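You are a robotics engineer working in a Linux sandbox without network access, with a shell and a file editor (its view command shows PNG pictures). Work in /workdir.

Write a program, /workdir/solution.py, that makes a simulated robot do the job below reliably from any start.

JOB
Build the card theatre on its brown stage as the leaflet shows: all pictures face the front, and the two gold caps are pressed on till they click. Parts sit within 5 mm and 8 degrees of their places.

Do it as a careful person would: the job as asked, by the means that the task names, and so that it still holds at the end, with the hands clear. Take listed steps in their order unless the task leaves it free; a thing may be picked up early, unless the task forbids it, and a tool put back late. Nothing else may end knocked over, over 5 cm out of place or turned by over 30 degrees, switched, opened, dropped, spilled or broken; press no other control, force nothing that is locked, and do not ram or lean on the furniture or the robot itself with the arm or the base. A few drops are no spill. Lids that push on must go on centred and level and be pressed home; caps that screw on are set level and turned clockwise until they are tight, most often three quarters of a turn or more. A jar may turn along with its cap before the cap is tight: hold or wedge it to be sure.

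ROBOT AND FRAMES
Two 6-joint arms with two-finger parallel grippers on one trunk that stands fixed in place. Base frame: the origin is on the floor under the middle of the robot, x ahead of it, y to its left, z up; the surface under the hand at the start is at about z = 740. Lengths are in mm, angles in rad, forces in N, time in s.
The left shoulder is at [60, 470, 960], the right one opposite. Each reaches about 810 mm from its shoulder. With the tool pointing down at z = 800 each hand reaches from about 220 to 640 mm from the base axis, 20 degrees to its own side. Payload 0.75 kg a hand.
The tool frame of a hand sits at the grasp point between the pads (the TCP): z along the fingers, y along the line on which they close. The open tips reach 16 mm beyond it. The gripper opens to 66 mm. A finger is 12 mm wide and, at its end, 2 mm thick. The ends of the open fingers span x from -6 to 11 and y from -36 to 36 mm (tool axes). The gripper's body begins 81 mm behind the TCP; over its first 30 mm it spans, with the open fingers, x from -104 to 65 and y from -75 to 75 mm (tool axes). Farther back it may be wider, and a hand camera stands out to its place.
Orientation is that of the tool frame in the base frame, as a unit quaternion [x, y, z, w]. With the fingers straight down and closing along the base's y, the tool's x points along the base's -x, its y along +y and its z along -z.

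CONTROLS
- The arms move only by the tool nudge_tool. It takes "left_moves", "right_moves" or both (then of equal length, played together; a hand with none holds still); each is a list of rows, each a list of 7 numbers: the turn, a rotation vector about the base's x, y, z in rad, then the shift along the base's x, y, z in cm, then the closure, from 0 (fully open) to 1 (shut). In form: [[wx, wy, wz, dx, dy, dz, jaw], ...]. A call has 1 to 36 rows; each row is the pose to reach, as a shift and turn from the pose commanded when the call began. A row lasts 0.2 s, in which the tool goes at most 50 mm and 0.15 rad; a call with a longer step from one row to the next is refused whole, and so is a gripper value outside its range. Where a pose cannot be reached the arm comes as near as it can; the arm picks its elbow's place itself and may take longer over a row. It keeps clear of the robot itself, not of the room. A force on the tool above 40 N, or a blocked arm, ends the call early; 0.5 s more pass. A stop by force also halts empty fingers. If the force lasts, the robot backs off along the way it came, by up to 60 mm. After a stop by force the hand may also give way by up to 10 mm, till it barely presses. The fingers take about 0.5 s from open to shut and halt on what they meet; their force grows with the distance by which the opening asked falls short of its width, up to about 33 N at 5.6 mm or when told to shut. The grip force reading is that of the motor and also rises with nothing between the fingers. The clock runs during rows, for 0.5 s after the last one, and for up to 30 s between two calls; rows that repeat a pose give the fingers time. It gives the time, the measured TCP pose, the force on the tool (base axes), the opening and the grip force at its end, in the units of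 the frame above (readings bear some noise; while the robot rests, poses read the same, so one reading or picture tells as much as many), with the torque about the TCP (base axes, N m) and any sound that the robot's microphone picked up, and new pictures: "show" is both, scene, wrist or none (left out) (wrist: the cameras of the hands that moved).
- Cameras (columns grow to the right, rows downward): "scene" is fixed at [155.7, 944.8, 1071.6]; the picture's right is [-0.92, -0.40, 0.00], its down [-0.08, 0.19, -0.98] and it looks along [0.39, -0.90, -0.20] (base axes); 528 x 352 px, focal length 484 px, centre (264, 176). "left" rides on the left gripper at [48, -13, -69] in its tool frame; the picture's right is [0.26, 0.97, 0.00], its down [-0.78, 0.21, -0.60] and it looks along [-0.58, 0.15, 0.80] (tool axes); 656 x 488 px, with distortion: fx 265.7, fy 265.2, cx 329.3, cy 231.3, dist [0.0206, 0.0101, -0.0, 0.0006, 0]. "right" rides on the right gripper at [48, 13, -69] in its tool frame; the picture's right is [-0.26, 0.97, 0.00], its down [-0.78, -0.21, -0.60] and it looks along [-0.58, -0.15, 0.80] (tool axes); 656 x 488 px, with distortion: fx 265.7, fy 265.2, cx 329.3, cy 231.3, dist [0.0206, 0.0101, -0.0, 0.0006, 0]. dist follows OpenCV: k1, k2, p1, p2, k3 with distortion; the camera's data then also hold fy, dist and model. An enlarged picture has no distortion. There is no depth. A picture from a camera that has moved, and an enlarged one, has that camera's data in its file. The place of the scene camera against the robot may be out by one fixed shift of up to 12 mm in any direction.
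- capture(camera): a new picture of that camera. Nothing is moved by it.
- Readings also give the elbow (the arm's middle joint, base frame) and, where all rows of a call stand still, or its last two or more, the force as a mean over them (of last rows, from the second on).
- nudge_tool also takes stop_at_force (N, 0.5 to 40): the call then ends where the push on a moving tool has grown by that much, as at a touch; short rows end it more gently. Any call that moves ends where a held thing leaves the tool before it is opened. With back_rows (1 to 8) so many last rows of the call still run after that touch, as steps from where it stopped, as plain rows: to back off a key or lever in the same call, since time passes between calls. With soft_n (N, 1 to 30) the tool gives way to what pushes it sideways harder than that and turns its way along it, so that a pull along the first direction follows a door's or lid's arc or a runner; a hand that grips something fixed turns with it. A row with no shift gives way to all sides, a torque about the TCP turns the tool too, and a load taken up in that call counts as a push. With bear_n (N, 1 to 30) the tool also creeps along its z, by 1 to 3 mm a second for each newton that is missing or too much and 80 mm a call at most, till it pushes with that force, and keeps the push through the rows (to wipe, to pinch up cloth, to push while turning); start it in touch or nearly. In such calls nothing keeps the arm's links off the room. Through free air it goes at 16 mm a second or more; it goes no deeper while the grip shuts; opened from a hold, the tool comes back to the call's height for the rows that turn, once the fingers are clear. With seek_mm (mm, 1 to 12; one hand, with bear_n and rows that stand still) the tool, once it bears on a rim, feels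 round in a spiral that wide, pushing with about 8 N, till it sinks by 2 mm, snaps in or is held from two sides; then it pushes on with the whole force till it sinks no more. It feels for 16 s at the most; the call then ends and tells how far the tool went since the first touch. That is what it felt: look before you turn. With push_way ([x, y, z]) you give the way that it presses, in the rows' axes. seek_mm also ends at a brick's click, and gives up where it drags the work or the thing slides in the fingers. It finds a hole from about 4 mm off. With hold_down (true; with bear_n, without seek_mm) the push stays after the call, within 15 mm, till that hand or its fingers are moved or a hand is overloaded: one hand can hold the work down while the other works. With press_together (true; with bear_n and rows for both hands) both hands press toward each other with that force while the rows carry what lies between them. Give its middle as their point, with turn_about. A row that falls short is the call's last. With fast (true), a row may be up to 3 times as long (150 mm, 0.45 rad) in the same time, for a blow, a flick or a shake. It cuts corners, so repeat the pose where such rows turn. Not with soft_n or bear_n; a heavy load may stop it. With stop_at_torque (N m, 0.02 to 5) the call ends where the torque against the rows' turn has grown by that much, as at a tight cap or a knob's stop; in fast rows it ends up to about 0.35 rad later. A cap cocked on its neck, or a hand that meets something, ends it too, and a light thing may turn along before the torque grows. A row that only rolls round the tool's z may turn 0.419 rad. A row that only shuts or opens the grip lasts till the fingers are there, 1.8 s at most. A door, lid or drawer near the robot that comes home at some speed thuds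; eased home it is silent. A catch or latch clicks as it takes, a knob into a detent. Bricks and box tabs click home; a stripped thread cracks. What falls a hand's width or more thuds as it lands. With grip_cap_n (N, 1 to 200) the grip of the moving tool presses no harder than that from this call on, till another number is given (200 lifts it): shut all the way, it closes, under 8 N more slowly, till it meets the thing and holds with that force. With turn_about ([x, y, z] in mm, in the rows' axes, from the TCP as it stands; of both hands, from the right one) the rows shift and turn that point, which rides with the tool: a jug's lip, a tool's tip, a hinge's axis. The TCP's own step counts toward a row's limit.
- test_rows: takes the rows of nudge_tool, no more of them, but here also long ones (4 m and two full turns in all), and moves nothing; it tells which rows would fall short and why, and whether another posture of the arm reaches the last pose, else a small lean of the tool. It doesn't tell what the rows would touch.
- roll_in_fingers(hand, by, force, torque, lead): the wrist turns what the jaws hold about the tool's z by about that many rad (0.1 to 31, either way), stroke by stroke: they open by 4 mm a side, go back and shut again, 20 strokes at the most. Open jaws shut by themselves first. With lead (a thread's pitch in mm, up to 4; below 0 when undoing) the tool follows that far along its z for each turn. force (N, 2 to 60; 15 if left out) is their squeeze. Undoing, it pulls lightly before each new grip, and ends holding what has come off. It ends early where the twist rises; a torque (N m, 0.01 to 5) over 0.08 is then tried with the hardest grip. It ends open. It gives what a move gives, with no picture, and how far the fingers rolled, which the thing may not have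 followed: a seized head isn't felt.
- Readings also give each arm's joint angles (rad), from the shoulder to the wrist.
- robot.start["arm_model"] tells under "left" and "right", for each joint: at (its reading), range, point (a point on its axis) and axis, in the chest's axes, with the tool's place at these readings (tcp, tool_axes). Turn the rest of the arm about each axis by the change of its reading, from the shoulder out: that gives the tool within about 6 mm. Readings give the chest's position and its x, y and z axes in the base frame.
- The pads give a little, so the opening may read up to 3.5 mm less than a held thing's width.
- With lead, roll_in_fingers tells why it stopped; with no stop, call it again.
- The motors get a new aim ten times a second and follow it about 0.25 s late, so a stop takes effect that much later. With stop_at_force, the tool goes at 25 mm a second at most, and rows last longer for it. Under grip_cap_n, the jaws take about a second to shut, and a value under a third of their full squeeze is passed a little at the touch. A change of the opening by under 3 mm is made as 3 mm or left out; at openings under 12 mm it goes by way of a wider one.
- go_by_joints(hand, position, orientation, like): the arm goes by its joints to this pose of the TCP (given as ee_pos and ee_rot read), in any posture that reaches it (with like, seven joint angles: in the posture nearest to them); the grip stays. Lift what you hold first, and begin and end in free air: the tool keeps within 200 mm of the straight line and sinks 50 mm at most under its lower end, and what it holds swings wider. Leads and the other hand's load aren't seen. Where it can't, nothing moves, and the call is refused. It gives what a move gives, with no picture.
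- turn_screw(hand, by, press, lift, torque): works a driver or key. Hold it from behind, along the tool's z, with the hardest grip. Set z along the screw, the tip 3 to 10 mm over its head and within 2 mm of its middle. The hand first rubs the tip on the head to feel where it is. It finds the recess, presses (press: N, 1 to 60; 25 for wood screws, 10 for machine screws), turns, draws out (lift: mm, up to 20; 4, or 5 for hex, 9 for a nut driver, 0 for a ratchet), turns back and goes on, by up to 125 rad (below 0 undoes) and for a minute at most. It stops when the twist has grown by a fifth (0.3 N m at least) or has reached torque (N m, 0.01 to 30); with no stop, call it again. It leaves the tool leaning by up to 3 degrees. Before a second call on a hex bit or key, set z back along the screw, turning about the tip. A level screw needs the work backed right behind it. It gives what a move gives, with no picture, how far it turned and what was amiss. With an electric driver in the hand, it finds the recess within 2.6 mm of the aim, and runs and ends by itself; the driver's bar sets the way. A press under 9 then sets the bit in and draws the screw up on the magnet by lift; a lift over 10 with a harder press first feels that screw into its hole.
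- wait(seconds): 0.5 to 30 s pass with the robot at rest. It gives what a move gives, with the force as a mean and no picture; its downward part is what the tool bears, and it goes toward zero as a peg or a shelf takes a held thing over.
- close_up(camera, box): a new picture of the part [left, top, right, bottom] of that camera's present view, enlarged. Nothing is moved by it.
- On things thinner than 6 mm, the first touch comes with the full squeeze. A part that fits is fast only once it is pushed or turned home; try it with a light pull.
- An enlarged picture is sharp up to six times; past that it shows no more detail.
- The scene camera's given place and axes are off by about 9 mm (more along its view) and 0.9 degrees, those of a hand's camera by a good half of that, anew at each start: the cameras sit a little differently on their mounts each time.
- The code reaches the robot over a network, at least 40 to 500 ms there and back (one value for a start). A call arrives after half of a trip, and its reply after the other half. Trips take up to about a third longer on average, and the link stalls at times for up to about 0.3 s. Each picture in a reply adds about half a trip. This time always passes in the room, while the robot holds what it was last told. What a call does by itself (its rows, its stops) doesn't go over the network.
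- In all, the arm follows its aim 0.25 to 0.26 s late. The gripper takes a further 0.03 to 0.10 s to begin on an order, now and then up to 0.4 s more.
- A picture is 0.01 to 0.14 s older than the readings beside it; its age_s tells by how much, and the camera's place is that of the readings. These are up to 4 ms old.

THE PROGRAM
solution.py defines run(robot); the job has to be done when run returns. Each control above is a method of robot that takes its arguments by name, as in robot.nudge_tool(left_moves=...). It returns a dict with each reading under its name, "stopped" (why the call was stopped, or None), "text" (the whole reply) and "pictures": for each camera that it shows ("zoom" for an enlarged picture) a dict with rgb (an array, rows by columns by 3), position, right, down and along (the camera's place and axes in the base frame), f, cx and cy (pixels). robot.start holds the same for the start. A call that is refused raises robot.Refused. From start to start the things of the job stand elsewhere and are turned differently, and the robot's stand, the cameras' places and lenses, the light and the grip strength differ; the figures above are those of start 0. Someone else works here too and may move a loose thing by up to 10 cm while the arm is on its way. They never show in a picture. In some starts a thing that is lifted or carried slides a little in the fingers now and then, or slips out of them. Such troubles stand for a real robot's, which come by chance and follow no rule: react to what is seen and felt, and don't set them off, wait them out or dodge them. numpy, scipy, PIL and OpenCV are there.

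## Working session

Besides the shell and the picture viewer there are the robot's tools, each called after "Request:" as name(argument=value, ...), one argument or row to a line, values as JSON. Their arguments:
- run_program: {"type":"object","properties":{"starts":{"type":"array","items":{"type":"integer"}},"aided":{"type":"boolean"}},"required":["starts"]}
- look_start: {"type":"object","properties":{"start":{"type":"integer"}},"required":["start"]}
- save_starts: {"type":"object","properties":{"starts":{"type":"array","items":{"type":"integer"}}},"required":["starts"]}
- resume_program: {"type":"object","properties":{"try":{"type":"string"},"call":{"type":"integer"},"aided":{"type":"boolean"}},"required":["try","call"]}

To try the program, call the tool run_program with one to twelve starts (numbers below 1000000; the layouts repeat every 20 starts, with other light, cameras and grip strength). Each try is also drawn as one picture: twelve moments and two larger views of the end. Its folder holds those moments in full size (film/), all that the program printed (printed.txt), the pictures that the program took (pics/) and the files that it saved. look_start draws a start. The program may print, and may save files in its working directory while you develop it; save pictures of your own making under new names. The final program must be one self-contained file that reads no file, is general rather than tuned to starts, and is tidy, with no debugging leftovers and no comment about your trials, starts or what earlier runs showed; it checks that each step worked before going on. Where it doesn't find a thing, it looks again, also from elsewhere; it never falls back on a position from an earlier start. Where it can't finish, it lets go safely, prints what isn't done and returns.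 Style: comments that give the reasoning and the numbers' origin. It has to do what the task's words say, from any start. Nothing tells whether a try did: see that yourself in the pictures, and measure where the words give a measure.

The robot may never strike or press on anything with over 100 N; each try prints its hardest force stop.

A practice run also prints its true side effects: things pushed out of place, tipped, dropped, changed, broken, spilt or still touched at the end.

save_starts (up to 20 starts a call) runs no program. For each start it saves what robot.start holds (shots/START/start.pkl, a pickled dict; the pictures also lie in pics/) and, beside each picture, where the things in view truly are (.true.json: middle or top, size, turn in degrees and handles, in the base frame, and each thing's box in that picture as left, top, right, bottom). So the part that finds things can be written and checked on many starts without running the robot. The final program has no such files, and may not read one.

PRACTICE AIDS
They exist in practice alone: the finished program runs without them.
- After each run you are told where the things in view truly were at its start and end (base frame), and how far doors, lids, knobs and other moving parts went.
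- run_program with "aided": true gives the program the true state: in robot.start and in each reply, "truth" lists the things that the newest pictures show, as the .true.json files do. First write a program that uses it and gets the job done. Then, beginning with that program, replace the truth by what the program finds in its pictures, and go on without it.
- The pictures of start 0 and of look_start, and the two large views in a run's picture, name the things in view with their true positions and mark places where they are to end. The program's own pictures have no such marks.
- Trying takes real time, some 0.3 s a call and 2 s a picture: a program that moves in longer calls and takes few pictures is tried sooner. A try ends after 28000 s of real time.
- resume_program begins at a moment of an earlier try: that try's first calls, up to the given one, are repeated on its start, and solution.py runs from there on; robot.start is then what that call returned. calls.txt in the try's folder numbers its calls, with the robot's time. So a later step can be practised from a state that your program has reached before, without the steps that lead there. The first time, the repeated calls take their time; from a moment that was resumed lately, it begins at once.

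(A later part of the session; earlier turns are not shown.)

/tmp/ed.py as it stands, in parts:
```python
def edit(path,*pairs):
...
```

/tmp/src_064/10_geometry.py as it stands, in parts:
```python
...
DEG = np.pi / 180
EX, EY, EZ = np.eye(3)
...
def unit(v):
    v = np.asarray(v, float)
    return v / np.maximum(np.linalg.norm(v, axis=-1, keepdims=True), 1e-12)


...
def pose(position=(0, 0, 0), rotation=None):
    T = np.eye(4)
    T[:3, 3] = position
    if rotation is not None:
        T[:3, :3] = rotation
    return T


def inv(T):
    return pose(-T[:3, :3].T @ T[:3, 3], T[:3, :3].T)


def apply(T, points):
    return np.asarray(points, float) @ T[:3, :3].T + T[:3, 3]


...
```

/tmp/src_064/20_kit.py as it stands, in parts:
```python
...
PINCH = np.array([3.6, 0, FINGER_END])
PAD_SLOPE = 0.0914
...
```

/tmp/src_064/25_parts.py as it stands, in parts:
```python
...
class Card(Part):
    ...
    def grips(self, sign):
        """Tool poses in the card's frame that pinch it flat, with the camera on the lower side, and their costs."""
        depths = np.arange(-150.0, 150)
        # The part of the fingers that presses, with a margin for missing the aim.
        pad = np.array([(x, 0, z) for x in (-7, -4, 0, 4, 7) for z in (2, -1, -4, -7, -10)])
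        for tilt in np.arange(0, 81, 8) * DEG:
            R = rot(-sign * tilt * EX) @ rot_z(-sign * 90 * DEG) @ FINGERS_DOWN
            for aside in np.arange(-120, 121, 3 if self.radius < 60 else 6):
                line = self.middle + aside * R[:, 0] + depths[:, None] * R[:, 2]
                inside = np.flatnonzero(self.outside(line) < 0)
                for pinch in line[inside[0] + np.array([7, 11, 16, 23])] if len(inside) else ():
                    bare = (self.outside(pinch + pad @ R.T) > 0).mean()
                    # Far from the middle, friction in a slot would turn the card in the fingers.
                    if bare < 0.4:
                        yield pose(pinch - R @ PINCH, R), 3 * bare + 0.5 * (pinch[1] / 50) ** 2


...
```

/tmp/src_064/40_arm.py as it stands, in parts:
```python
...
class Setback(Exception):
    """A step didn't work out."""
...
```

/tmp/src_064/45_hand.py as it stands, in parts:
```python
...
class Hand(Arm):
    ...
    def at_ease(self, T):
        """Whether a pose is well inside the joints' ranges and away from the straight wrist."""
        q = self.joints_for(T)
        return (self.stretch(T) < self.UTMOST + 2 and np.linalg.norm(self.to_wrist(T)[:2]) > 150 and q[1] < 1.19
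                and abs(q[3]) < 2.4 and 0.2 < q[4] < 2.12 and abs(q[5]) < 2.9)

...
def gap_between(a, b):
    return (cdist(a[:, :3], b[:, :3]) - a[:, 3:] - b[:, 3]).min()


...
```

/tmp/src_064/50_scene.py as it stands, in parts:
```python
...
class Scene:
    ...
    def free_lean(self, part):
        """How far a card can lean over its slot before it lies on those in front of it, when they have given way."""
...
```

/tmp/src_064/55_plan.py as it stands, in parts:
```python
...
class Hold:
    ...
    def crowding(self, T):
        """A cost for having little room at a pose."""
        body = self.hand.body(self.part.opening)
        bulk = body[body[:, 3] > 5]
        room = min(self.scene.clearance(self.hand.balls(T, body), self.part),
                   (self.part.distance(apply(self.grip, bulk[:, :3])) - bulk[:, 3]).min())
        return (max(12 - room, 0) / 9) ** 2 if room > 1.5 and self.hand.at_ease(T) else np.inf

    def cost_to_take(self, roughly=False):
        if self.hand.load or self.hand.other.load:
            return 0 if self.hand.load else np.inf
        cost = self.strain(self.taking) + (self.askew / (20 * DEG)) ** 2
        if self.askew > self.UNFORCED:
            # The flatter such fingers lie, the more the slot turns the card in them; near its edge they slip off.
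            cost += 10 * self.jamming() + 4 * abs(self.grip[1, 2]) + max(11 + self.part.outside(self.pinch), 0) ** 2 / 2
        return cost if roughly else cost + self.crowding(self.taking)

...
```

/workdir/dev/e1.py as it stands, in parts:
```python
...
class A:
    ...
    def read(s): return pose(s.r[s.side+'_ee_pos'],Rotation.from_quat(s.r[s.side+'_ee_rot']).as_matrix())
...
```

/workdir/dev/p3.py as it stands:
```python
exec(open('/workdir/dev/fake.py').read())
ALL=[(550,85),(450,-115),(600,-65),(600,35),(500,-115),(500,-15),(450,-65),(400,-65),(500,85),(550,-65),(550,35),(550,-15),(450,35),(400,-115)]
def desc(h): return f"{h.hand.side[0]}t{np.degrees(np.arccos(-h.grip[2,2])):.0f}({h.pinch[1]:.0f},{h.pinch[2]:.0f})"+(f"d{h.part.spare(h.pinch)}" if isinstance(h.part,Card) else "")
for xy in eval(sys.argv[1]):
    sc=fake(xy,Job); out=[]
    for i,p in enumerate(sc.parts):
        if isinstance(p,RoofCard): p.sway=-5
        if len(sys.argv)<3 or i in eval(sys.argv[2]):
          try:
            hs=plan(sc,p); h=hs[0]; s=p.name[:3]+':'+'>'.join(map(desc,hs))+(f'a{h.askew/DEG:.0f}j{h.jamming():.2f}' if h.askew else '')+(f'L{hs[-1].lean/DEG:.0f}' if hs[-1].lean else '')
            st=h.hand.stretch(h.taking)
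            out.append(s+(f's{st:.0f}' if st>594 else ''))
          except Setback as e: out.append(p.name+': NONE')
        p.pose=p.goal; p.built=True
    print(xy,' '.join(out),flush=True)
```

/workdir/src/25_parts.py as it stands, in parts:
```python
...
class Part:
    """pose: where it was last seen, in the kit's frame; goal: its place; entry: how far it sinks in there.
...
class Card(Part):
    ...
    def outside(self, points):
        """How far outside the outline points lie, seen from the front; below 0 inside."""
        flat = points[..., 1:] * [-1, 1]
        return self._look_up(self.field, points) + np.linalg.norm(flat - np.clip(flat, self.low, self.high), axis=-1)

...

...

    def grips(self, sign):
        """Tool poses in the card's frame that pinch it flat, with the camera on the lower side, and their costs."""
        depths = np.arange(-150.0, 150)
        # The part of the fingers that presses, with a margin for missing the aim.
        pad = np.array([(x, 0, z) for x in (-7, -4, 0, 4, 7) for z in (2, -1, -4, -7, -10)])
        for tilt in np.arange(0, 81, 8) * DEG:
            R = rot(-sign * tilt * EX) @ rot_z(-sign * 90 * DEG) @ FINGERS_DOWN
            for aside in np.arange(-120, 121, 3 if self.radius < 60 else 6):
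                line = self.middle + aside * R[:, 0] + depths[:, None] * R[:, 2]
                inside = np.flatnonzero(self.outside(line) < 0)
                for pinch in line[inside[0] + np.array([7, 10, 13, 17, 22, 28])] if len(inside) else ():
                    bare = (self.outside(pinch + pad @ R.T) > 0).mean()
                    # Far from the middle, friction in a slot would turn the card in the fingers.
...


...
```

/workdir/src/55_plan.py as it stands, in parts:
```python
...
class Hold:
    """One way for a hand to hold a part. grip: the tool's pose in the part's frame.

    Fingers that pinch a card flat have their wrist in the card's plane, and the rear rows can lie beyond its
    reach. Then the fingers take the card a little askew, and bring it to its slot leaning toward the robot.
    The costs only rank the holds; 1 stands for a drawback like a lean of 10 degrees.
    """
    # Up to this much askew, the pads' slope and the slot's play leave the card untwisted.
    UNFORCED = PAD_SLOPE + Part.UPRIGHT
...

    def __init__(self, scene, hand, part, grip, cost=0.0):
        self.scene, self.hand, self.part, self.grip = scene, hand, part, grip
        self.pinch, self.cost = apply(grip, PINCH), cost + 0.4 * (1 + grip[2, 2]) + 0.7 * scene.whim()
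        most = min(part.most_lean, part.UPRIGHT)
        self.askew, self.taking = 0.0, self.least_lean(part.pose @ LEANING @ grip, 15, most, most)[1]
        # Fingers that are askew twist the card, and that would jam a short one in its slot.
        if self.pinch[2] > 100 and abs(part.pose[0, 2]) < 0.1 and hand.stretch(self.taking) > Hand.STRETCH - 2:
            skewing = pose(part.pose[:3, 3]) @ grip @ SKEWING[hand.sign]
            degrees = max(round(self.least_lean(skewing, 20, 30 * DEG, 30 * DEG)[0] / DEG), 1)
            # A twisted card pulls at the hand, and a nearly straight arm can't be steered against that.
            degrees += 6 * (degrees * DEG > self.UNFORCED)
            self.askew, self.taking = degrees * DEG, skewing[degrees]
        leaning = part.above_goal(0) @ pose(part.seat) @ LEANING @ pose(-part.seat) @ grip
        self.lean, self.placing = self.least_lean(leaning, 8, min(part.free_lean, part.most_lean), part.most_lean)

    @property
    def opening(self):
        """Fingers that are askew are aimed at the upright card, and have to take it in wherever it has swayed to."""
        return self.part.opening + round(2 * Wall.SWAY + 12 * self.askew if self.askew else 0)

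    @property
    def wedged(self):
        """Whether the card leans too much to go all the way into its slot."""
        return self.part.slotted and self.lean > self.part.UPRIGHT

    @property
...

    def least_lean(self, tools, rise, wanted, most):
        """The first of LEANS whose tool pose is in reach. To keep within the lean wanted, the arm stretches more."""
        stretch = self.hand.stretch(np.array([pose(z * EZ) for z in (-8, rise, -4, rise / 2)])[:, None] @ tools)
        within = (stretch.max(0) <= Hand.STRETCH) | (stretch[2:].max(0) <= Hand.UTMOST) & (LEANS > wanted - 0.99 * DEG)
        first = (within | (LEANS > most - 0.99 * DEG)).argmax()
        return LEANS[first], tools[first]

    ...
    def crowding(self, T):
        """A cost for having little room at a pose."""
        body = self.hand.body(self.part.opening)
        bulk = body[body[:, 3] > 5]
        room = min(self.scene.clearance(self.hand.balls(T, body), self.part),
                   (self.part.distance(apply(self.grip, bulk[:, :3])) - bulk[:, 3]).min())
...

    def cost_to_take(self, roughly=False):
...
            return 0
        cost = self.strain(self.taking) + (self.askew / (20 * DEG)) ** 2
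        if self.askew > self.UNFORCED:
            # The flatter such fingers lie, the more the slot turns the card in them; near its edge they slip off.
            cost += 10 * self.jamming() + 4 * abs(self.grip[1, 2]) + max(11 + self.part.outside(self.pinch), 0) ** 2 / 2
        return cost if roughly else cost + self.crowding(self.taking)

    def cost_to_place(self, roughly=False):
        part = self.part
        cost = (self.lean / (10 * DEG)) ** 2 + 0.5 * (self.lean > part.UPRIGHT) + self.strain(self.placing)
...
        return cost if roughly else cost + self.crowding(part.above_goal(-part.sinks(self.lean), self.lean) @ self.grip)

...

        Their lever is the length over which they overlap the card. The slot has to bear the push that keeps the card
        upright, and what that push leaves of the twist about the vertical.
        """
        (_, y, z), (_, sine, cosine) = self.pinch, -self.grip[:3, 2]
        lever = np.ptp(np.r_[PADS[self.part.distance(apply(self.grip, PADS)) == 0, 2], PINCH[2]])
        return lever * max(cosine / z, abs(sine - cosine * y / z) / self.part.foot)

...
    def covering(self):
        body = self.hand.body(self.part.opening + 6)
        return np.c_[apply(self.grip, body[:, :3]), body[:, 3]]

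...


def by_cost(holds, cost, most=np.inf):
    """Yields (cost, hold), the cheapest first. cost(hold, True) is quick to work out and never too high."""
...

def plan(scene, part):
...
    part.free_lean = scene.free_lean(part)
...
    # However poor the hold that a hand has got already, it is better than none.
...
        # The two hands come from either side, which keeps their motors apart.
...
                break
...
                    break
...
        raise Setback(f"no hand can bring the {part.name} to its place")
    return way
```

```bash
cd /workdir && diff -rq src /tmp/src_064; python3 - <<'EOF'
exec(open('/workdir/dev/ed.py').read())
edit('src/25_parts.py',
('''    def grips(self, sign):
        """Tool poses in the card's frame''','''    def spare(self, pinch):
        """How far, up to 20 mm, it can slide before it leaves the fingers: straight down, or swung under them."""
        ways = np.array([EZ, unit(pinch - self.middle)])
        gone = (self.outside(pinch + np.arange(1.5, 21)[:, None, None] * ways) > 1.5).any(1)
        return np.r_[gone, True].argmax()

    def grips(self, sign):
        """Tool poses in the card's frame'''),
("np.array([7, 11, 16, 23])","np.array([7, 10, 13, 17, 22, 28])"),
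("""                    if bare < 0.4:
                        yield pose(pinch - R @ PINCH, R), 3 * bare + 0.5 * (pinch[1] / 50) ** 2
""","""                    if bare < 0.4 and pinch[2] > 8:
                        yield (pose(pinch - R @ PINCH, R),
                               3 * bare + 0.5 * (pinch[1] / 50) ** 2 + ((20 - self.spare(pinch)) / 8) ** 2)
"""))
edit('src/55_plan.py',
('''    def least_lean(self''','''    @property
    def insecure(self):
        """Whether the fingers have a card by its very edge, where the first touch would pull it out of them."""
        return isinstance(self.part, Card) and self.part.spare(self.pinch) < 3

    def least_lean(self'''),
("        return (max(12 - room, 0) / 9) ** 2 if room > 1.5 and self.hand.at_ease(T) else np.inf\n",
 "        cost = (max(12 - room, 0) / 9) ** 2 + (max(5 - room, 0) / 1.5) ** 2\n        return cost if room > 1.5 and self.hand.at_ease(T) else np.inf\n"),
("        cost += 4 * max(self.lean - part.free_lean, 0) / DEG\n",
 "        cost += 4 * max(self.lean - part.free_lean, 0) / DEG + 25 * self.insecure\n"),
("""    def covering(self):
        body = self.hand.body(self.part.opening + 6)
        return np.c_[apply(self.grip, body[:, :3]), body[:, 3]]
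""",'''    @functools.cached_property
    def covering(self):
        body = self.hand.body(self.part.opening + 6)
        return np.c_[apply(self.grip, body[:, :3]), body[:, 3]]

    def cost_to_pass(self, other):
        """What it costs to go from this hold to one of the other hand."""
        room = gap_between(self.covering, other.covering) if np.linalg.norm(self.pinch - other.pinch) > 8 else 0
        return self.PASSING + (max(12 - room, 0) / 6) ** 2 if room > 5 else np.inf
'''),
("""    UNFORCED = PAD_SLOPE + Part.UPRIGHT
""","""    UNFORCED = PAD_SLOPE + Part.UPRIGHT
    PASSING = 3.0
"""),
(("def plan(scene, part):",None),'''def plan(scene, part):
    """The holds that bring a part to its place: one, or more if it is better passed from hand to hand."""
    part.free_lean = scene.free_lean(part)
    fresh = {hand: [Hold(scene, hand, part, *grip) for grip in part.grips(hand.sign)] for hand in scene.hands}
    held = [Hold(scene, hand, part, inv(hand.grip)) for hand in scene.hands if hand.load]
    # However poor the hold that a hand has got already, it is better than none.
    best, first = next(by_cost(held or sum(fresh.values(), []), Hold.cost_of_both), (60, held and held[0]))
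    way = [first]
    for hand in scene.hands if isinstance(part, Card) else ():
        # The two hands come from either side, which keeps their motors apart.
        own, others = ([hold for hold in fresh[h] if hold.grip[2, 2] > -0.95] for h in (hand, hand.other))
        givers = [hold for hold in held if hold.hand is hand] if held else own
        givers = list(by_cost(givers, Hold.cost_to_take, best - Hold.PASSING))
        for b, taker in by_cost(others, Hold.cost_to_place) if givers else ():
            if givers[0][0] + Hold.PASSING + b >= best:
                break
            for a, giver in givers:
                if a + Hold.PASSING + b < best and a + giver.cost_to_pass(taker) + b < best:
                    best, way = a + giver.cost_to_pass(taker) + b, [giver, taker]
        # For a hand to get a new hold on a card that it has, the other one keeps the card meanwhile.
        if held and givers:
            a, giver = givers[0]
            keepers = [(a + giver.cost_to_pass(keeper) + keeper.cost, keeper) for keeper in others]
            for b, taker in by_cost(own, Hold.cost_to_place):
                if a + 2 * Hold.PASSING + b >= best:
                    break
                for c, keeper in keepers:
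                    if c + Hold.PASSING + b < best and c + keeper.cost_to_pass(taker) + b < best:
                        best, way = c + keeper.cost_to_pass(taker) + b, [giver, keeper, taker]
    if not way[0]:
        raise Setback(f"no hand can bring the {part.name} to its place")
    return way
'''),
("""        if self.hand.load or self.hand.other.load:
            return 0 if self.hand.load else np.inf
""","""        if self.hand.load:
            return 0
"""))
EOF
dev/build.sh; sed -i 's/({h.pinch\[1\]:.0f},{h.pinch\[2\]:.0f})"$/({h.pinch[1]:.0f},{h.pinch[2]:.0f})"+(f"d{h.part.spare(h.pinch)}" if isinstance(h.part,Card) else "")/' dev/p3.py; time python3 dev/p3.py '[(600,35),(600,-65),(550,35),(500,-15),(400,-115)]'
```

```text
2156 solution.py
(600, 35) rig:rt28(0,5) lef:lt12(0,5) blu:lt24(23,21)d9L9 tea:rt32(-12,22)d17>lt48(29,25)d12L23 boa:rt40(0,55)d19>lt48(11,43)d14L32 fro:rt48(-3,39)d16L17 duc:lt40(-6,38)d20L8 lef:lt24(4,48)d20L13 rig:rt32(6,59)d16L21 aut:rt48(-9,76)d17L24 blo:lt48(9,76)d17L16 bac:lt56(89,120)d14a24j0.06L15 arc:rt56(-81,115)d20a22j0.09 rig:rt48(-27,22)d6 lef:lt24(36,20)d7 pur:lt40(36,25)d14L22 cre:rt24(-34,22)d16>lt56(16,22)d16L3s595
(600, -65) rig:rt8(0,5) lef:rt20(0,5) blu:lt24(23,21)d9>rt48(-39,21)d9 tea:rt32(-14,24)d14L20 boa:rt40(0,55)d19L21 fro:rt40(4,36)d18L3 duc:lt40(1,32)d17>rt48(-11,48)d12L6 lef:lt32(9,59)d18L24 rig:rt24(-1,48)d20L10 aut:rt48(-4,76)d20L13 blo:lt40(9,68)d20>rt48(-7,78)d15L25 bac:lt24(61,115)d20>rt56(-85,118)d18a28j0.14L14 arc:rt16(-65,119)d17a26j0.11L2 rig:rt24(-36,20)d7 lef:lt56(36,23)d5 pur:lt24(67,22)d17>rt40(-33,21)d17L18s594 cre:rt40(-44,25)d14L3
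(550, 35) rig:rt16(0,5) lef:lt4(0,5) blu:lt24(23,21)d9 tea:lt64(30,27)d11L7s594 boa:rt40(0,55)d19L25 fro:rt56(3,36)d18L2 duc:lt40(-1,34)d20 lef:lt24(4,48)d20L2 rig:rt24(-3,47)d19L12 aut:rt56(-2,78)d18L10 blo:lt56(-2,75)d20L3 bac:lt64(85,115)d19a6j0.14L3 arc:rt48(-27,116)d19 rig:rt40(-30,21)d7 lef:lt16(39,20)d8 pur:lt48(22,23)d16L3 cre:rt48(-22,23)d16L3
(500, -15) rig:rt0(0,5) lef:lt4(0,5) blu:lt24(23,21)d9 tea:rt32(-10,24)d14 boa:rt40(0,55)d19L2 fro:rt24(3,34)d20 duc:lt40(-6,38)d20 lef:lt24(4,48)d20 rig:rt24(-1,48)d20 aut:rt48(-4,64)d20 blo:lt56(4,76)d20 bac:lt48(53,115)d20L3 arc:rt32(1,111)d20 rig:rt8(-37,19)d8 lef:lt16(39,20)d8 pur:lt48(22,23)d16 cre:rt32(-24,23)d16
(400, -115) rig:rt0(0,5) lef:rt0(0,5) blu:lt24(23,21)d9 tea:rt0(15,23)d15 boa:rt0(0,46)d20 fro:rt8(2,33)d20 duc:rt24(-2,34)d20 lef:rt40(8,54)d19 rig:rt0(0,49)d20 aut:rt0(0,73)d20 blo:lt48(-0,60)d20 bac:lt48(27,116)d19L1 arc:rt0(0,112)d20 rig:rt0(0,20)d8 lef:lt24(36,20)d7 pur:lt48(22,23)d16 cre:rt0(0,21)d18
real	2m20.059s
user	2m19.904s
sys	0m0.164s
```

```bash
cd /workdir && wc -l src/* && cat src/55_plan*
```

```text
   121 src/10_geometry.py
   139 src/20_kit.py
   318 src/25_parts.py
   248 src/30_vision.py
   110 src/40_arm.py
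   167 src/45_hand.py
   436 src/50_scene.py
   161 src/55_plan.py
   456 src/60_job.py
  2156 total

# ----------------------------------------------------------------------------------------------
# Choosing hands and grips
# ----------------------------------------------------------------------------------------------

LEANS = np.arange(0, 41) * DEG
LEANING = np.array([pose(rotation=rot_y(-lean)) for lean in LEANS])
SKEWING = {sign: np.array([turn_about(PINCH, -sign * lean * EX) for lean in LEANS]) for sign in (-1, 1)}
PADS = np.array([finger_corner(1, 0, near, 0, back) for near in (0, 1) for back in range(0, 50, 2)]) * [1, 0, 1]


class Hold:
    """One way for a hand to hold a part. grip: the tool's pose in the part's frame.

    Fingers that pinch a card flat have their wrist in the card's plane, and the rear rows can lie beyond its
    reach. Then the fingers take the card a little askew, and bring it to its slot leaning toward the robot.
    The costs only rank the holds; 1 stands for a drawback like a lean of 10 degrees.
    """
    # Up to this much askew, the pads' slope and the slot's play leave the card untwisted.
    UNFORCED = PAD_SLOPE + Part.UPRIGHT
    PASSING = 3.0

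    def __init__(self, scene, hand, part, grip, cost=0.0):
        self.scene, self.hand, self.part, self.grip = scene, hand, part, grip
        self.pinch, self.cost = apply(grip, PINCH), cost + 0.4 * (1 + grip[2, 2]) + 0.7 * scene.whim()
        most = min(part.most_lean, part.UPRIGHT)
        self.askew, self.taking = 0.0, self.least_lean(part.pose @ LEANING @ grip, 15, most, most)[1]
        # Fingers that are askew twist the card, and that would jam a short one in its slot.
        if self.pinch[2] > 100 and abs(part.pose[0, 2]) < 0.1 and hand.stretch(self.taking) > Hand.STRETCH - 2:
            skewing = pose(part.pose[:3, 3]) @ grip @ SKEWING[hand.sign]
            degrees = max(round(self.least_lean(skewing, 20, 30 * DEG, 30 * DEG)[0] / DEG), 1)
            # A twisted card pulls at the hand, and a nearly straight arm can't be steered against that.
            degrees += 6 * (degrees * DEG > self.UNFORCED)
            self.askew, self.taking = degrees * DEG, skewing[degrees]
        leaning = part.above_goal(0) @ pose(part.seat) @ LEANING @ pose(-part.seat) @ grip
        self.lean, self.placing = self.least_lean(leaning, 8, min(part.free_lean, part.most_lean), part.most_lean)

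    @property
    def opening(self):
        """Fingers that are askew are aimed at the upright card, and have to take it in wherever it has swayed to."""
        return self.part.opening + round(2 * Wall.SWAY + 12 * self.askew if self.askew else 0)

    @property
    def wedged(self):
        """Whether the card leans too much to go all the way into its slot."""
        return self.part.slotted and self.lean > self.part.UPRIGHT

    @property
    def insecure(self):
        """Whether the fingers have a card by its very edge, where the first touch would pull it out of them."""
        return isinstance(self.part, Card) and self.part.spare(self.pinch) < 3

    def least_lean(self, tools, rise, wanted, most):
        """The first of LEANS whose tool pose is in reach. To keep within the lean wanted, the arm stretches more."""
        stretch = self.hand.stretch(np.array([pose(z * EZ) for z in (-8, rise, -4, rise / 2)])[:, None] @ tools)
        within = (stretch.max(0) <= Hand.STRETCH) | (stretch[2:].max(0) <= Hand.UTMOST) & (LEANS > wanted - 0.99 * DEG)
        first = (within | (LEANS > most - 0.99 * DEG)).argmax()
        return LEANS[first], tools[first]

    def tool_for(self, height):
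        """Where the tool must be for the part, as it really lies in the fingers, to be that high above its place."""
        return self.part.above_goal(height, self.lean) @ inv(self.hand.grip)

    def strain(self, T):
        stretch = self.hand.stretch(T)
        if stretch > Hand.UTMOST:
            return np.inf
        return 0.5 * (max(stretch - 560, 0) / 35) ** 2 + 0.4 * max(stretch - Hand.STRETCH, 0)

    def crowding(self, T):
        """A cost for having little room at a pose."""
        body = self.hand.body(self.part.opening)
        bulk = body[body[:, 3] > 5]
        room = min(self.scene.clearance(self.hand.balls(T, body), self.part),
                   (self.part.distance(apply(self.grip, bulk[:, :3])) - bulk[:, 3]).min())
        cost = (max(12 - room, 0) / 9) ** 2 + (max(5 - room, 0) / 1.5) ** 2
        return cost if room > 1.5 and self.hand.at_ease(T) else np.inf

    def cost_to_take(self, roughly=False):
        if self.hand.load:
            return 0
        cost = self.strain(self.taking) + (self.askew / (20 * DEG)) ** 2
        if self.askew > self.UNFORCED:
            # The flatter such fingers lie, the more the slot turns the card in them; near its edge they slip off.
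            cost += 10 * self.jamming() + 4 * abs(self.grip[1, 2]) + max(11 + self.part.outside(self.pinch), 0) ** 2 / 2
        return cost if roughly else cost + self.crowding(self.taking)

    def cost_to_place(self, roughly=False):
        part = self.part
        cost = (self.lean / (10 * DEG)) ** 2 + 0.5 * (self.lean > part.UPRIGHT) + self.strain(self.placing)
        cost += 4 * max(self.lean - part.free_lean, 0) / DEG + 25 * self.insecure
        return cost if roughly else cost + self.crowding(part.above_goal(-part.sinks(self.lean), self.lean) @ self.grip)

    def cost_of_both(self, roughly=False):
        return self.cost_to_take(roughly) + self.cost_to_place(roughly)

    def jamming(self):
        """How hard askew fingers press a card against its slot, as a share of their squeeze.

        Their lever is the length over which they overlap the card. The slot has to bear the push that keeps the card
        upright, and what that push leaves of the twist about the vertical.
        """
        (_, y, z), (_, sine, cosine) = self.pinch, -self.grip[:3, 2]
        lever = np.ptp(np.r_[PADS[self.part.distance(apply(self.grip, PADS)) == 0, 2], PINCH[2]])
        return lever * max(cosine / z, abs(sine - cosine * y / z) / self.part.foot)

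    def covering(self):
        body = self.hand.body(self.part.opening + 6)
        return np.c_[apply(self.grip, body[:, :3]), body[:, 3]]

    def cost_to_pass(self, other):
        """What it costs to go from this hold to one of the other hand."""
        room = gap_between(self.covering, other.covering) if np.linalg.norm(self.pinch - other.pinch) > 8 else 0
        return self.PASSING + (max(12 - room, 0) / 6) ** 2 if room > 5 else np.inf


def by_cost(holds, cost, most=np.inf):
    """Yields (cost, hold), the cheapest first. cost(hold, True) is quick to work out and never too high."""
    queue = [(hold.cost + cost(hold, True), True, i) for i, hold in enumerate(holds)]
    heapq.heapify(queue)
    while queue and queue[0][0] < most:
        least, rough, i = heapq.heappop(queue)
        if rough:
            heapq.heappush(queue, (holds[i].cost + cost(holds[i], False), False, i))
        else:
            yield least, holds[i]


def plan(scene, part):
    """The holds that bring a part to its place: one, or more if it is better passed from hand to hand."""
    part.free_lean = scene.free_lean(part)
    fresh = {hand: [Hold(scene, hand, part, *grip) for grip in part.grips(hand.sign)] for hand in scene.hands}
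    held = [Hold(scene, hand, part, inv(hand.grip)) for hand in scene.hands if hand.load]
    # However poor the hold that a hand has got already, it is better than none.
    best, first = next(by_cost(held or sum(fresh.values(), []), Hold.cost_of_both), (60, held and held[0]))
    way = [first]
    for hand in scene.hands if isinstance(part, Card) else ():
        # The two hands come from either side, which keeps their motors apart.
        own, others = ([hold for hold in fresh[h] if hold.grip[2, 2] > -0.95] for h in (hand, hand.other))
        givers = [hold for hold in held if hold.hand is hand] if held else own
        givers = list(by_cost(givers, Hold.cost_to_take, best - Hold.PASSING))
        for b, taker in by_cost(others, Hold.cost_to_place) if givers else ():
            if givers[0][0] + Hold.PASSING + b >= best:
                break
            for a, giver in givers:
                if a + Hold.PASSING + b < best and a + giver.cost_to_pass(taker) + b < best:
                    best, way = a + giver.cost_to_pass(taker) + b, [giver, taker]
        # For a hand to get a new hold on a card that it has, the other one keeps the card meanwhile.
        if held and givers:
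            a, giver = givers[0]
            keepers = [(a + giver.cost_to_pass(keeper) + keeper.cost, keeper) for keeper in others]
            for b, taker in by_cost(own, Hold.cost_to_place):
                if a + 2 * Hold.PASSING + b >= best:
                    break
                for c, keeper in keepers:
                    if c + Hold.PASSING + b < best and c + keeper.cost_to_pass(taker) + b < best:
                        best, way = c + keeper.cost_to_pass(taker) + b, [giver, keeper, taker]
    if not way[0]:
        raise Setback(f"no hand can bring the {part.name} to its place")
    return way
```

```bash
cd /workdir && cat src/60_job*
```

```text
# ----------------------------------------------------------------------------------------------
# The job
# ----------------------------------------------------------------------------------------------

class Job(Scene):

    def persist(self, step, *arguments):
        """Do a step, and after a setback try it again in another way."""
        for attempts_left in range(4, -1, -1):
            try:
                step(*arguments)
                self.retrying = False
                return
            except (Setback, self.robot.Refused) as trouble:
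                if not attempts_left:
                    raise
                print(f"Trying again: {trouble}")
                self.retrying = True
                self.recover()

    def build(self, part):
        if not any(hand.load for hand in self.hands):
            # A setback may have come after the part went in.
            if part.pose is not None and part.in_place(part.pose):
                return self.check(part, min(self.hands, key=lambda hand: hand.stretch(part.goal)))
            self.find(part)
        hand = self.fetch(part)
        if isinstance(part, Cap):
            self.press_on(hand)
            self.check(part, hand)
        else:
            self.slide_in(self.carry(hand))
            self.check(part, hand.other)

    # ---- taking

    def find(self, part):
        if isinstance(part, Cap):
            self.find_cap(part)
        elif part.pose is None:
            self.find_cards()
        if part.pose is None:
            raise Setback(f"the {part.name} isn't to be seen")

    def fetch(self, part):
        """Get a part into the hand that is to put it in, and return that hand."""
        holds = plan(self, part)
        if not holds[0].hand.load:
            self.take(holds[0])
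        if len(holds) > 1:
            self.pass_over(*holds)
        return holds[-1].hand

    def take(self, hold):
        hand, part = hold.hand, hold.part
        self.make_way(hand, hold.taking)
        hand.jaw = 0
        self.travel(hand, self.outlook(hold))
        self.look(hand)
        views = [self.picture(hand, apply(part.pose, part.points))]
        fit = self.fit_standing(part, part.pose, views) if isinstance(part, Card) else self.fit_cap(part.pose, views)
        if fit.share < 0.5:
            part.pose = None
            raise Setback(f"the {part.name} is no longer where it was")
        part.pose = pose(fit.pose[:3, 3]) if hold.askew else fit.pose
        shift = apply(part.pose, hold.pinch) - apply(hold.taking, PINCH)
        if np.linalg.norm(shift) > 18:
            raise Setback(f"the {part.name} stands farther aside than it seemed")
        hand.open_to(hold.opening)
        self.reach_down(hand, shifted(hold.taking, shift))
        self.grasp(hold)
        if isinstance(part, Card):
            self.draw_out(hold)
        # A card may have turned in the fingers, with its far end still in the slot.
        self.rise(hand, np.clip(0.6 * np.abs(part.points[:, 1] - hold.pinch[1]).max(), 25, 45) + 60 * hold.askew)

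    @staticmethod
    def draw_out(hold):
        """Pull a card out of the rack. It jams unless it is kept upright, and askew fingers press it toward the robot.

        Until it is free, such fingers can't shut, and it lies against the end of the front one.
        """
        hand, card, start = hold.hand, hold.part, hold.hand.tool

        def raised(mm):
            upright = card.pose[0, 3] + max(hand.gap - card.thickness, 0) / 2
            return shifted(start, (upright - apply(start, PINCH)[0] if hold.askew else 0, 0, mm))

        hand.move([raised(mm) for mm in np.linspace(0, SLOT_DEPTH, 5)], insist=0.9)
        for _ in range(12):
            height = hand.tool[2, 3] - start[2, 3]
            if height > SLOT_DEPTH - 4 and hand.gap < card.thickness + 0.3:
                hand.grip = card.between_fingers(hand.grip)
                return
            hand.move([raised(height + 4)] * 2, insist=0.9)
        hand.relax()
        hand.load = None
        raise Setback(f"the {card.name} sticks in the rack")

    def outlook(self, hold):
        """A pose close to the grip from which the hand sees the part; a card shows its picture only to the front."""
        hand, part = hold.hand, hold.part
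        if isinstance(part, Cap):
            return self.clear_above(hand, shifted(hold.taking, 30 * EZ), 14)
        for skew in (30, 20, 10, 0):
            for up in (0, 15, 30):
                T = part.pose @ hold.grip @ SKEWING[hand.sign][skew] @ pose(-(40 + 30 * self.whim()) * EZ)
                T = hand.drawn_in(shifted(T, (2 * skew - 65, 0, up)))
                room = min(self.room(hand, T, hand.other.balls()), self.clearance(hand.balls(T, hand.body(20))))
                if room > 14 and hand.joints_for(T)[4] > 0.4:
                    return T
        return self.viewpoint(hand, part, part.pose, [hand.other.balls()])

    def reach_down(self, hand, T):
        above = self.clear_above(hand, shifted(T, 12 * EZ), 9)
        self.travel(hand, above)
        hand.settle_at(above, 2)
        hand.go_straight(shifted(T, 2 * EZ), 5)
        hand.settle_at(T, 1)

    @staticmethod
    def grasp(hold):
        hand, part = hold.hand, hold.part
        hand.open_to(0)
        pinch = apply(inv(part.pose) @ hand.tool, PINCH)
        at_brink = isinstance(part, Card) and np.linalg.norm(pinch - hold.pinch) > 4.5 and part.outside(pinch) > -4
        if hand.gap < 0.4 * part.thickness or at_brink:
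            raise Setback(f"the {hand.side} hand missed the {part.name}")
        hand.load, hand.grip, hand.doubt = part, inv(hand.tool) @ part.pose, 0.15

    def rise(self, hand, mm):
        hand.go_straight(hand.drawn_in(shifted(hand.tool, mm * EZ)))

    def withdraw(self, hand):
        hand.go_straight(self.clear_above(hand, hand.tool, 9))

    def pass_over(self, giving, taking):
        """Pass a card from hand to hand, upright and in front of the chest."""
        part, giver, taker = giving.part, giving.hand, taking.hand
        T = inv(self.calibration.kit_pose()) @ pose((400, 0, MAT_HEIGHT + 130))
        self.stand_aside(taker)
        self.travel(giver, self.clear_above(giver, T @ inv(giver.grip), 30))
        self.watch(taker, part, giver.tool @ giver.grip, [giver.tool])
        self.review(giving)
        taker.jaw = 1 - (part.opening + 6) / OPENING
        back = pose(-(25 + np.ptp(part.points[:, 2]) / 10 - part.outside(taking.pinch)) * EZ)
        self.travel(taker, giver.tool @ giver.grip @ taking.grip @ back)
        taker.settle_at(giver.tool @ giver.grip @ taking.grip @ back, 2)
        taker.go_straight(giver.tool @ giver.grip @ taking.grip, 5)
        taker.settle_at(giver.tool @ giver.grip @ taking.grip, 1)
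        part.pose = giver.tool @ giver.grip
        self.grasp(taking)
        giver.open_to(part.opening + 6)
        giver.load = None
        giver.go_straight(giver.tool @ pose(-50 * EZ))
        self.stand_aside(giver)

    # ---- putting in

    def watch(self, viewer, part, T, tools):
        """Send the free hand to where it sees a part at the pose T, clear of the other one at these poses."""
        hand, before = viewer.other, viewer.other.tool
        self.travel(viewer, self.viewpoint(viewer, part, T, [hand.balls(tool) for tool in tools]))
        if hand.load and np.linalg.norm(step_between(before, hand.tool)[:3]) > 20:
            self.travel(hand, before)
        viewer.open_to(OPENING)
        view = self.look(viewer)
        self.track_stage(view)
        return view

    def sways(self, view):
        """How far toward the back the tops of the two walls stand."""
        walls = [part for part in self.parts if isinstance(part, Wall)]
        for wall in walls:
            fit = self.fit_standing(wall, wall.goal, [view])
            if fit.share > 0.5:
                wall.pose = fit.pose
        return [apply(wall.pose, (WALL_HEIGHT - NOTCH_DEPTH) * EZ)[0] - wall.goal[0, 3] for wall in walls]

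    def note_sway(self, part, view):
        backdrop, arch = self.sways(view)
        part.sway = backdrop if isinstance(part, Rail) else (backdrop + arch) / 2

    def measure(self, hand, closely=False):
        """See how the part lies in the fingers, and return its pose. closely: also from the hand's own camera."""
        part = hand.load
        hand.rest_a_moment()
        points = apply(hand.tool @ hand.grip, part.points)
        views = [self.picture(hand.other, np.r_[points, points - 10 * EZ])] + ([self.picture(hand)] if closely else [])
        for view in views:
            self.locate(view.hand, view)
        fit = self.fit_held(hand, views[:1])
        if fit.share < 0.5:
            raise Setback(f"the {part.name} isn't to be seen in the fingers")
        hand.grip, hand.doubt = inv(hand.tool) @ fit.pose, 0.0
        return fit.pose

    def review(self, planned, closely=False):
        """Measure a hold in free air. The other hand has left 40 mm of room for the one that was planned."""
        hand = planned.hand
        self.measure(hand, closely)
        hold = Hold(self, hand, planned.part, inv(hand.grip))
        shift = np.linalg.norm(hand.to_wrist(hold.placing) - hand.to_wrist(planned.placing))
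        if shift > 28 or hand.stretch(planned.placing) < hand.UTMOST + 2 < hand.stretch(hold.placing):
            raise Setback(f"the {planned.part.name} has shifted in the fingers")
        return hold

    def carry(self, hand):
        """Bring a hand's part to a few mm above its place, under the other hand's eye."""
        part = hand.load
        hold = Hold(self, hand, part, inv(hand.grip))
        self.make_way(hand, hold.placing)
        self.travel(hand, self.clear_above(hand, hold.tool_for(25), 10))
        view = self.watch(hand.other, part, part.above_goal(3, hold.lean), [hold.placing, hand.tool])
        if isinstance(part, RoofCard):
            self.note_sway(part, view)
        hold = self.review(hold)
        above = self.clear_above(hand, hold.tool_for(16), 8)
        self.travel(hand, above)
        hand.settle_at(above, 2)
        hand.go_straight(hold.tool_for(7), 5)
        return self.review(hold, True)

    def lower(self, hold, depth):
        """Line the part up with its place and sink it in. Returns whether it went in, going by the readings.

        A slot's mouth is narrower than the arm can hit. So a part lands 2 mm short of it and is drawn across it
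        under a light push (the arm gives 2 mm to a newton), first away from the shoulder, the way that the push
        alone would make it slide. A card that is wedged would lift the stage, so that is never drawn back.
        """
        hand, part = hold.hand, hold.part
        across = unit(hand.to_wrist(hand.tool) * [1, 1, 0]) if isinstance(part, Cap) else part.slotted * EX
        landing = -2 * across + part.slotted * hand.sign * 0.7 * EY

        def off():
            return part.off_mouth(hand.tool @ hand.grip)

        def at(shift, height):
            return shifted(hold.tool_for(height), shift)

        hand.steer(at(landing, 3), lambda: (np.abs(off() - landing - 3 * EZ) < (*part.play, 2)).all(), 10)
        hand.move([at(landing, height) for height in (2.5, -1, -3, -5.5)])
        way = [landing * 2 / 3, landing / 3] + [out * across for out in (0, 0.7, 1.4, 2.1, 2.8)]
        way += [] if hold.wedged else way[-2::-1]
        if not hand.creep([at(shift, -5.5) for shift in way], lambda: off()[:, 2].max() < -min(0.55 * depth, 3)):
            return False
        if not hold.wedged:
            hand.steer(hold.tool_for(-depth), lambda: -0.7 < off()[:, 2].mean() + depth < min(0.3 * depth, 2), 3)
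        return True

    def gather_walls(self, hand):
        """Where the walls lean differently, a rail takes only one of them, and tips in the fingers. Raised off the
        other one, which friction would drag along, it draws the first till they lean alike; there it is pushed home.
        """
        rail, start = hand.load, hand.tool
        ends = apply(start @ hand.grip, rail.ends) - rail.goal[:3, 3]
        hand.settle_at(shifted(start, 3 * EZ), 1.2)
        backdrop, arch = self.sways(self.look(hand.other))
        rail.sway = backdrop if ends[ends[:, 2].argmax(), 0] > 0 else arch
        shift = rail.sway - ends[:, 0].mean()
        hand.go_straight(shifted(start, (shift, 0, 3)), 2)
        hand.settle_at(shifted(start, (shift, 0, 3)), 1.2)
        hand.creep([shifted(start, (shift, 0, -down)) for down in (2, 5, 8, 11)],
                   lambda: hand.tool[2, 3] < start[2, 3] - 3)

    def slide_in(self, hold):
        hand, part = hold.hand, hold.part
        # Close above its slot, a card's foot may merge with a stripe of its own colour, so the height is varied.
        for height in (7, 14, 7, 20, 10, 7):
            depth = part.sinks(hold.lean)
            enough = NOTCH_DEPTH + 2 if isinstance(part, Rail) else 1.4 if hold.wedged else depth / 2
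            self.lower(hold, depth)
            off = part.off_mouth(self.measure(hand, True))
            if isinstance(part, Rail) and -enough < off[:, 2].max() < -part.bevel:
                self.gather_walls(hand)
                off = part.off_mouth(self.measure(hand, True))
            if off[:, 2].max() < -enough and np.abs(off[:, 0]).max() < 2 * part.play[0] + 1:
                break
            self.rise(hand, height - off[:, 2].min())
            if isinstance(part, RoofCard):
                self.note_sway(part, self.look(hand.other))
            hold = self.review(hold, True)
            hand.go_straight(hold.tool_for(6), 5)
        else:
            raise Setback(f"the {part.name} doesn't go in")
        hand.relax()
        # That may have let a wedged card's foot rise out of the slot's mouth.
        hand.creep([shifted(hold.tool_for(-down), -0.7 * EX) for down in (2.5, 4, 5.5)],
                   lambda: part.off_mouth(hand.tool @ hand.grip)[:, 2].max() < -1.2)
        hand.load, part.pose = None, part.above_goal(-part.entry)
        if hold.wedged:
            self.let_upright(hold)
        else:
            hand.open_to(part.opening)
        self.withdraw(hand)

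    def let_upright(self, hold):
        """Once it is free, a wedged card stands up and drops in, unless it leans more than the slot's bevel (25 degrees).

        Such a card is first pushed up by the front finger.
        """
        hand, card, start = hold.hand, hold.part, hold.hand.tool
        least = 5 + 0.12 * hold.pinch[2] + 10 * hold.lean
        if hold.lean < 24.5 * DEG:
            self.open_wide(hold, least)
            if hold.lean < 18 * DEG:
                return
            fit = self.fit_built(card, [self.look(hand.other, apply(start @ hand.grip, card.points))])
            if fit.share < 0.6 or step_between(fit.pose, card.goal)[4] < 20 * DEG:
                return
        x, _, z = apply(inv(card.above_goal(0)) @ start, PINCH - np.sign(start[0, 1]) * least / 2 * EY)
        to_go = -card.thickness / 2 - z * np.tan(14 * DEG) - x
        hand.open_to(least)
        hand.move(line_to(start, hand.drawn_in(shifted(start, to_go * EX), hand.STRETCH), 4, 0.04))
        self.open_wide(hold, least + 8)

    def open_wide(self, hold, least):
        """Get the rear finger out of the way of a card that stands up, as far as the front one has room."""
        hand, card = hold.hand, hold.part
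        wanted = 7 + 10 * hold.lean - 2.2 * apply(inv(card.goal) @ hand.tool, PINCH)[0]
        gap = round(least)
        while gap < min(wanted, OPENING) and self.clearance(hand.balls(body=hand.body(gap + 1)), card) > 1:
            gap += 1
        hand.open_to(gap)

    def press_on(self, hand):
        """Set a cap on its peg and press harder and harder until it clicks.

        A firm push beside the hole would turn it between the fingertips, so it first has to sink under a light one.
        """
        cap, taken_at = hand.load, hand.load.pose @ inv(hand.grip)
        hold = Hold(self, hand, cap, inv(hand.grip))
        self.make_way(hand, hold.placing)
        self.travel(hand, self.clear_above(hand, hold.tool_for(16), 8))
        for _ in range(6):
            hand.go_straight(hold.tool_for(5), 5)
            view = self.look(hand)
            self.track_stage(view)
            guesses = [hand.tool @ shifted(cap.between_fingers(hand.grip), x * EX) for x in (0, -2, 2)]
            fit = max((self.fit_cap(T, [view], (1, 1, 0.6)) for T in guesses), key=Fit.worth)
            if fit.share > 0.5:
                hand.grip = inv(hand.tool) @ fit.pose
            if self.lower(hold, 4):
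                start = hand.tool
                for force in (18, 24, 30):
                    hand.send([hand.aim] * 10, bear_n=force, push_way=[0, 0, -1])
                    clicked = "snap" in hand.heard() or "click" in hand.heard()
                    hand.set_aim()
                    if clicked:
                        hand.open_to(cap.opening)
                        hand.load, cap.pose = None, cap.goal
                        return self.rise(hand, 35)
                    if np.linalg.norm(step_between(start, hand.tool)[:2]) > 5:
                        break
                break
        # Back on the mat it stands level again.
        self.rise(hand, 25)
        self.reach_down(hand, shifted(taken_at, EZ))
        hand.open_to(cap.opening)
        hand.load = None
        raise Setback(f"the {cap.name} doesn't click")

    def check(self, part, viewer):
        """See that a part is in its place. If it doesn't seem so, look again from elsewhere."""
        seen = None
        for again in range(3):
            if again:
                self.retrying = True
                self.stand_aside(viewer.other)
                self.watch(viewer, part, part.pose, [viewer.other.tool])
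            views = [self.look(viewer, apply(part.pose, part.points))]
            fit = self.fit_built(part, views) if isinstance(part, Card) else self.fit_cap(part.goal, views, (0.5, 0.5, 3))
            if fit.share > 0.6 and fit.found > 15:
                seen = fit.pose
                if part.in_place(seen):
                    part.pose, part.built = seen, True
                    return
        part.pose = seen
        raise Setback(f"the {part.name} isn't in its place")

    def straighten_roof(self):
        """Leaning walls shift the roof by 6 mm. Within 2 mm of upright they stand by themselves."""
        arch = next(part for part in self.parts if part.name == "arch")
        holds = [Hold(self, hand, arch, *grip) for hand in self.hands for grip in arch.grips(hand.sign)]
        hold = next(by_cost([h for h in holds if h.pinch[2] > WALL_HEIGHT - 20], Hold.cost_to_take))[1]
        hand, viewer = hold.hand, hold.hand.other
        upright = shifted(hold.taking, apply(arch.goal, hold.pinch) - apply(hold.taking, PINCH))
        self.make_way(hand, upright)
        hand.jaw = 1 - 24 / OPENING
        self.travel(hand, self.clear_above(hand, shifted(upright, 30 * EZ), 14))
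        view = self.watch(viewer, arch, arch.goal, [upright, hand.tool])
        for allowed in (1.5, 1.8, 2.1, 2.5, 3):
            if abs(self.sways(view)[1]) < allowed:
                return
            self.reach_down(hand, upright)
            hand.open_to(3.5)
            for _ in range(4):
                sway = self.sways(self.look(viewer))[1]
                if abs(sway) < 0.9:
                    break
                hand.settle_at(shifted(hand.tool, -sway * EX), 0.6)
            hand.open_to(24)
            hand.go_straight(self.clear_above(hand, shifted(upright, 30 * EZ), 14))
            view = self.look(viewer)
        raise Setback("the roof doesn't stay straight")

    def recover(self):
        """After a setback: take stock of what the hands hold, and get them into free air."""
        for hand in self.hands:
            hand.rest_a_moment()
            hand.set_aim()
            if hand.load and hand.gap < 0.4 * hand.load.thickness:
                hand.load.pose, hand.load = None, None
            if not hand.load:
                hand.open_to(min(max(hand.gap, Card.opening), OPENING), grip_cap_n=200)
            with contextlib.suppress(Setback):
                self.withdraw(hand)

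    def lay_down(self, hand):
        """Set a part that can't be built in on the free mat before the stage, a card leaning so that it lies down."""
        leans = (30, 15, 5, -15) if isinstance(hand.load, Card) else (0,)
        T = max((pose((-105, 0, 2), rot_y(-lean * DEG)) @ inv(hand.grip) for lean in leans), key=hand.at_ease)
        self.make_way(hand, T)
        self.reach_down(hand, T)
        hand.open_to(Cap.opening)
        hand.load = None
        self.withdraw(hand)

    def finish(self):
        """Leave nothing in the hands, and take them away from the work."""
        for hand in self.hands:
            try:
                if hand.load:
                    self.persist(self.lay_down, hand)
                self.persist(self.stand_aside, hand)
            except (Setback, self.robot.Refused) as trouble:
                print(f"The {hand.side} hand isn't clear of the work: {trouble}.")


def run(robot):
    job = Job(robot)
    try:
        job.find_kit()
        job.persist(job.find_cards)
        for part in job.parts:
            job.persist(job.build, part)
        job.persist(job.straighten_roof)
        print("The theatre is built.")
    except (Setback, robot.Refused) as trouble:
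        # Later steps would cover the missing part, so the work ends here.
        missing = [part.name for part in job.parts if not part.built]
        print(f"Stopped, because {trouble}. Not done: {', '.join(missing) or 'straightening the roof'}.")
        with contextlib.suppress(robot.Refused):
            job.recover()
    job.finish()
```

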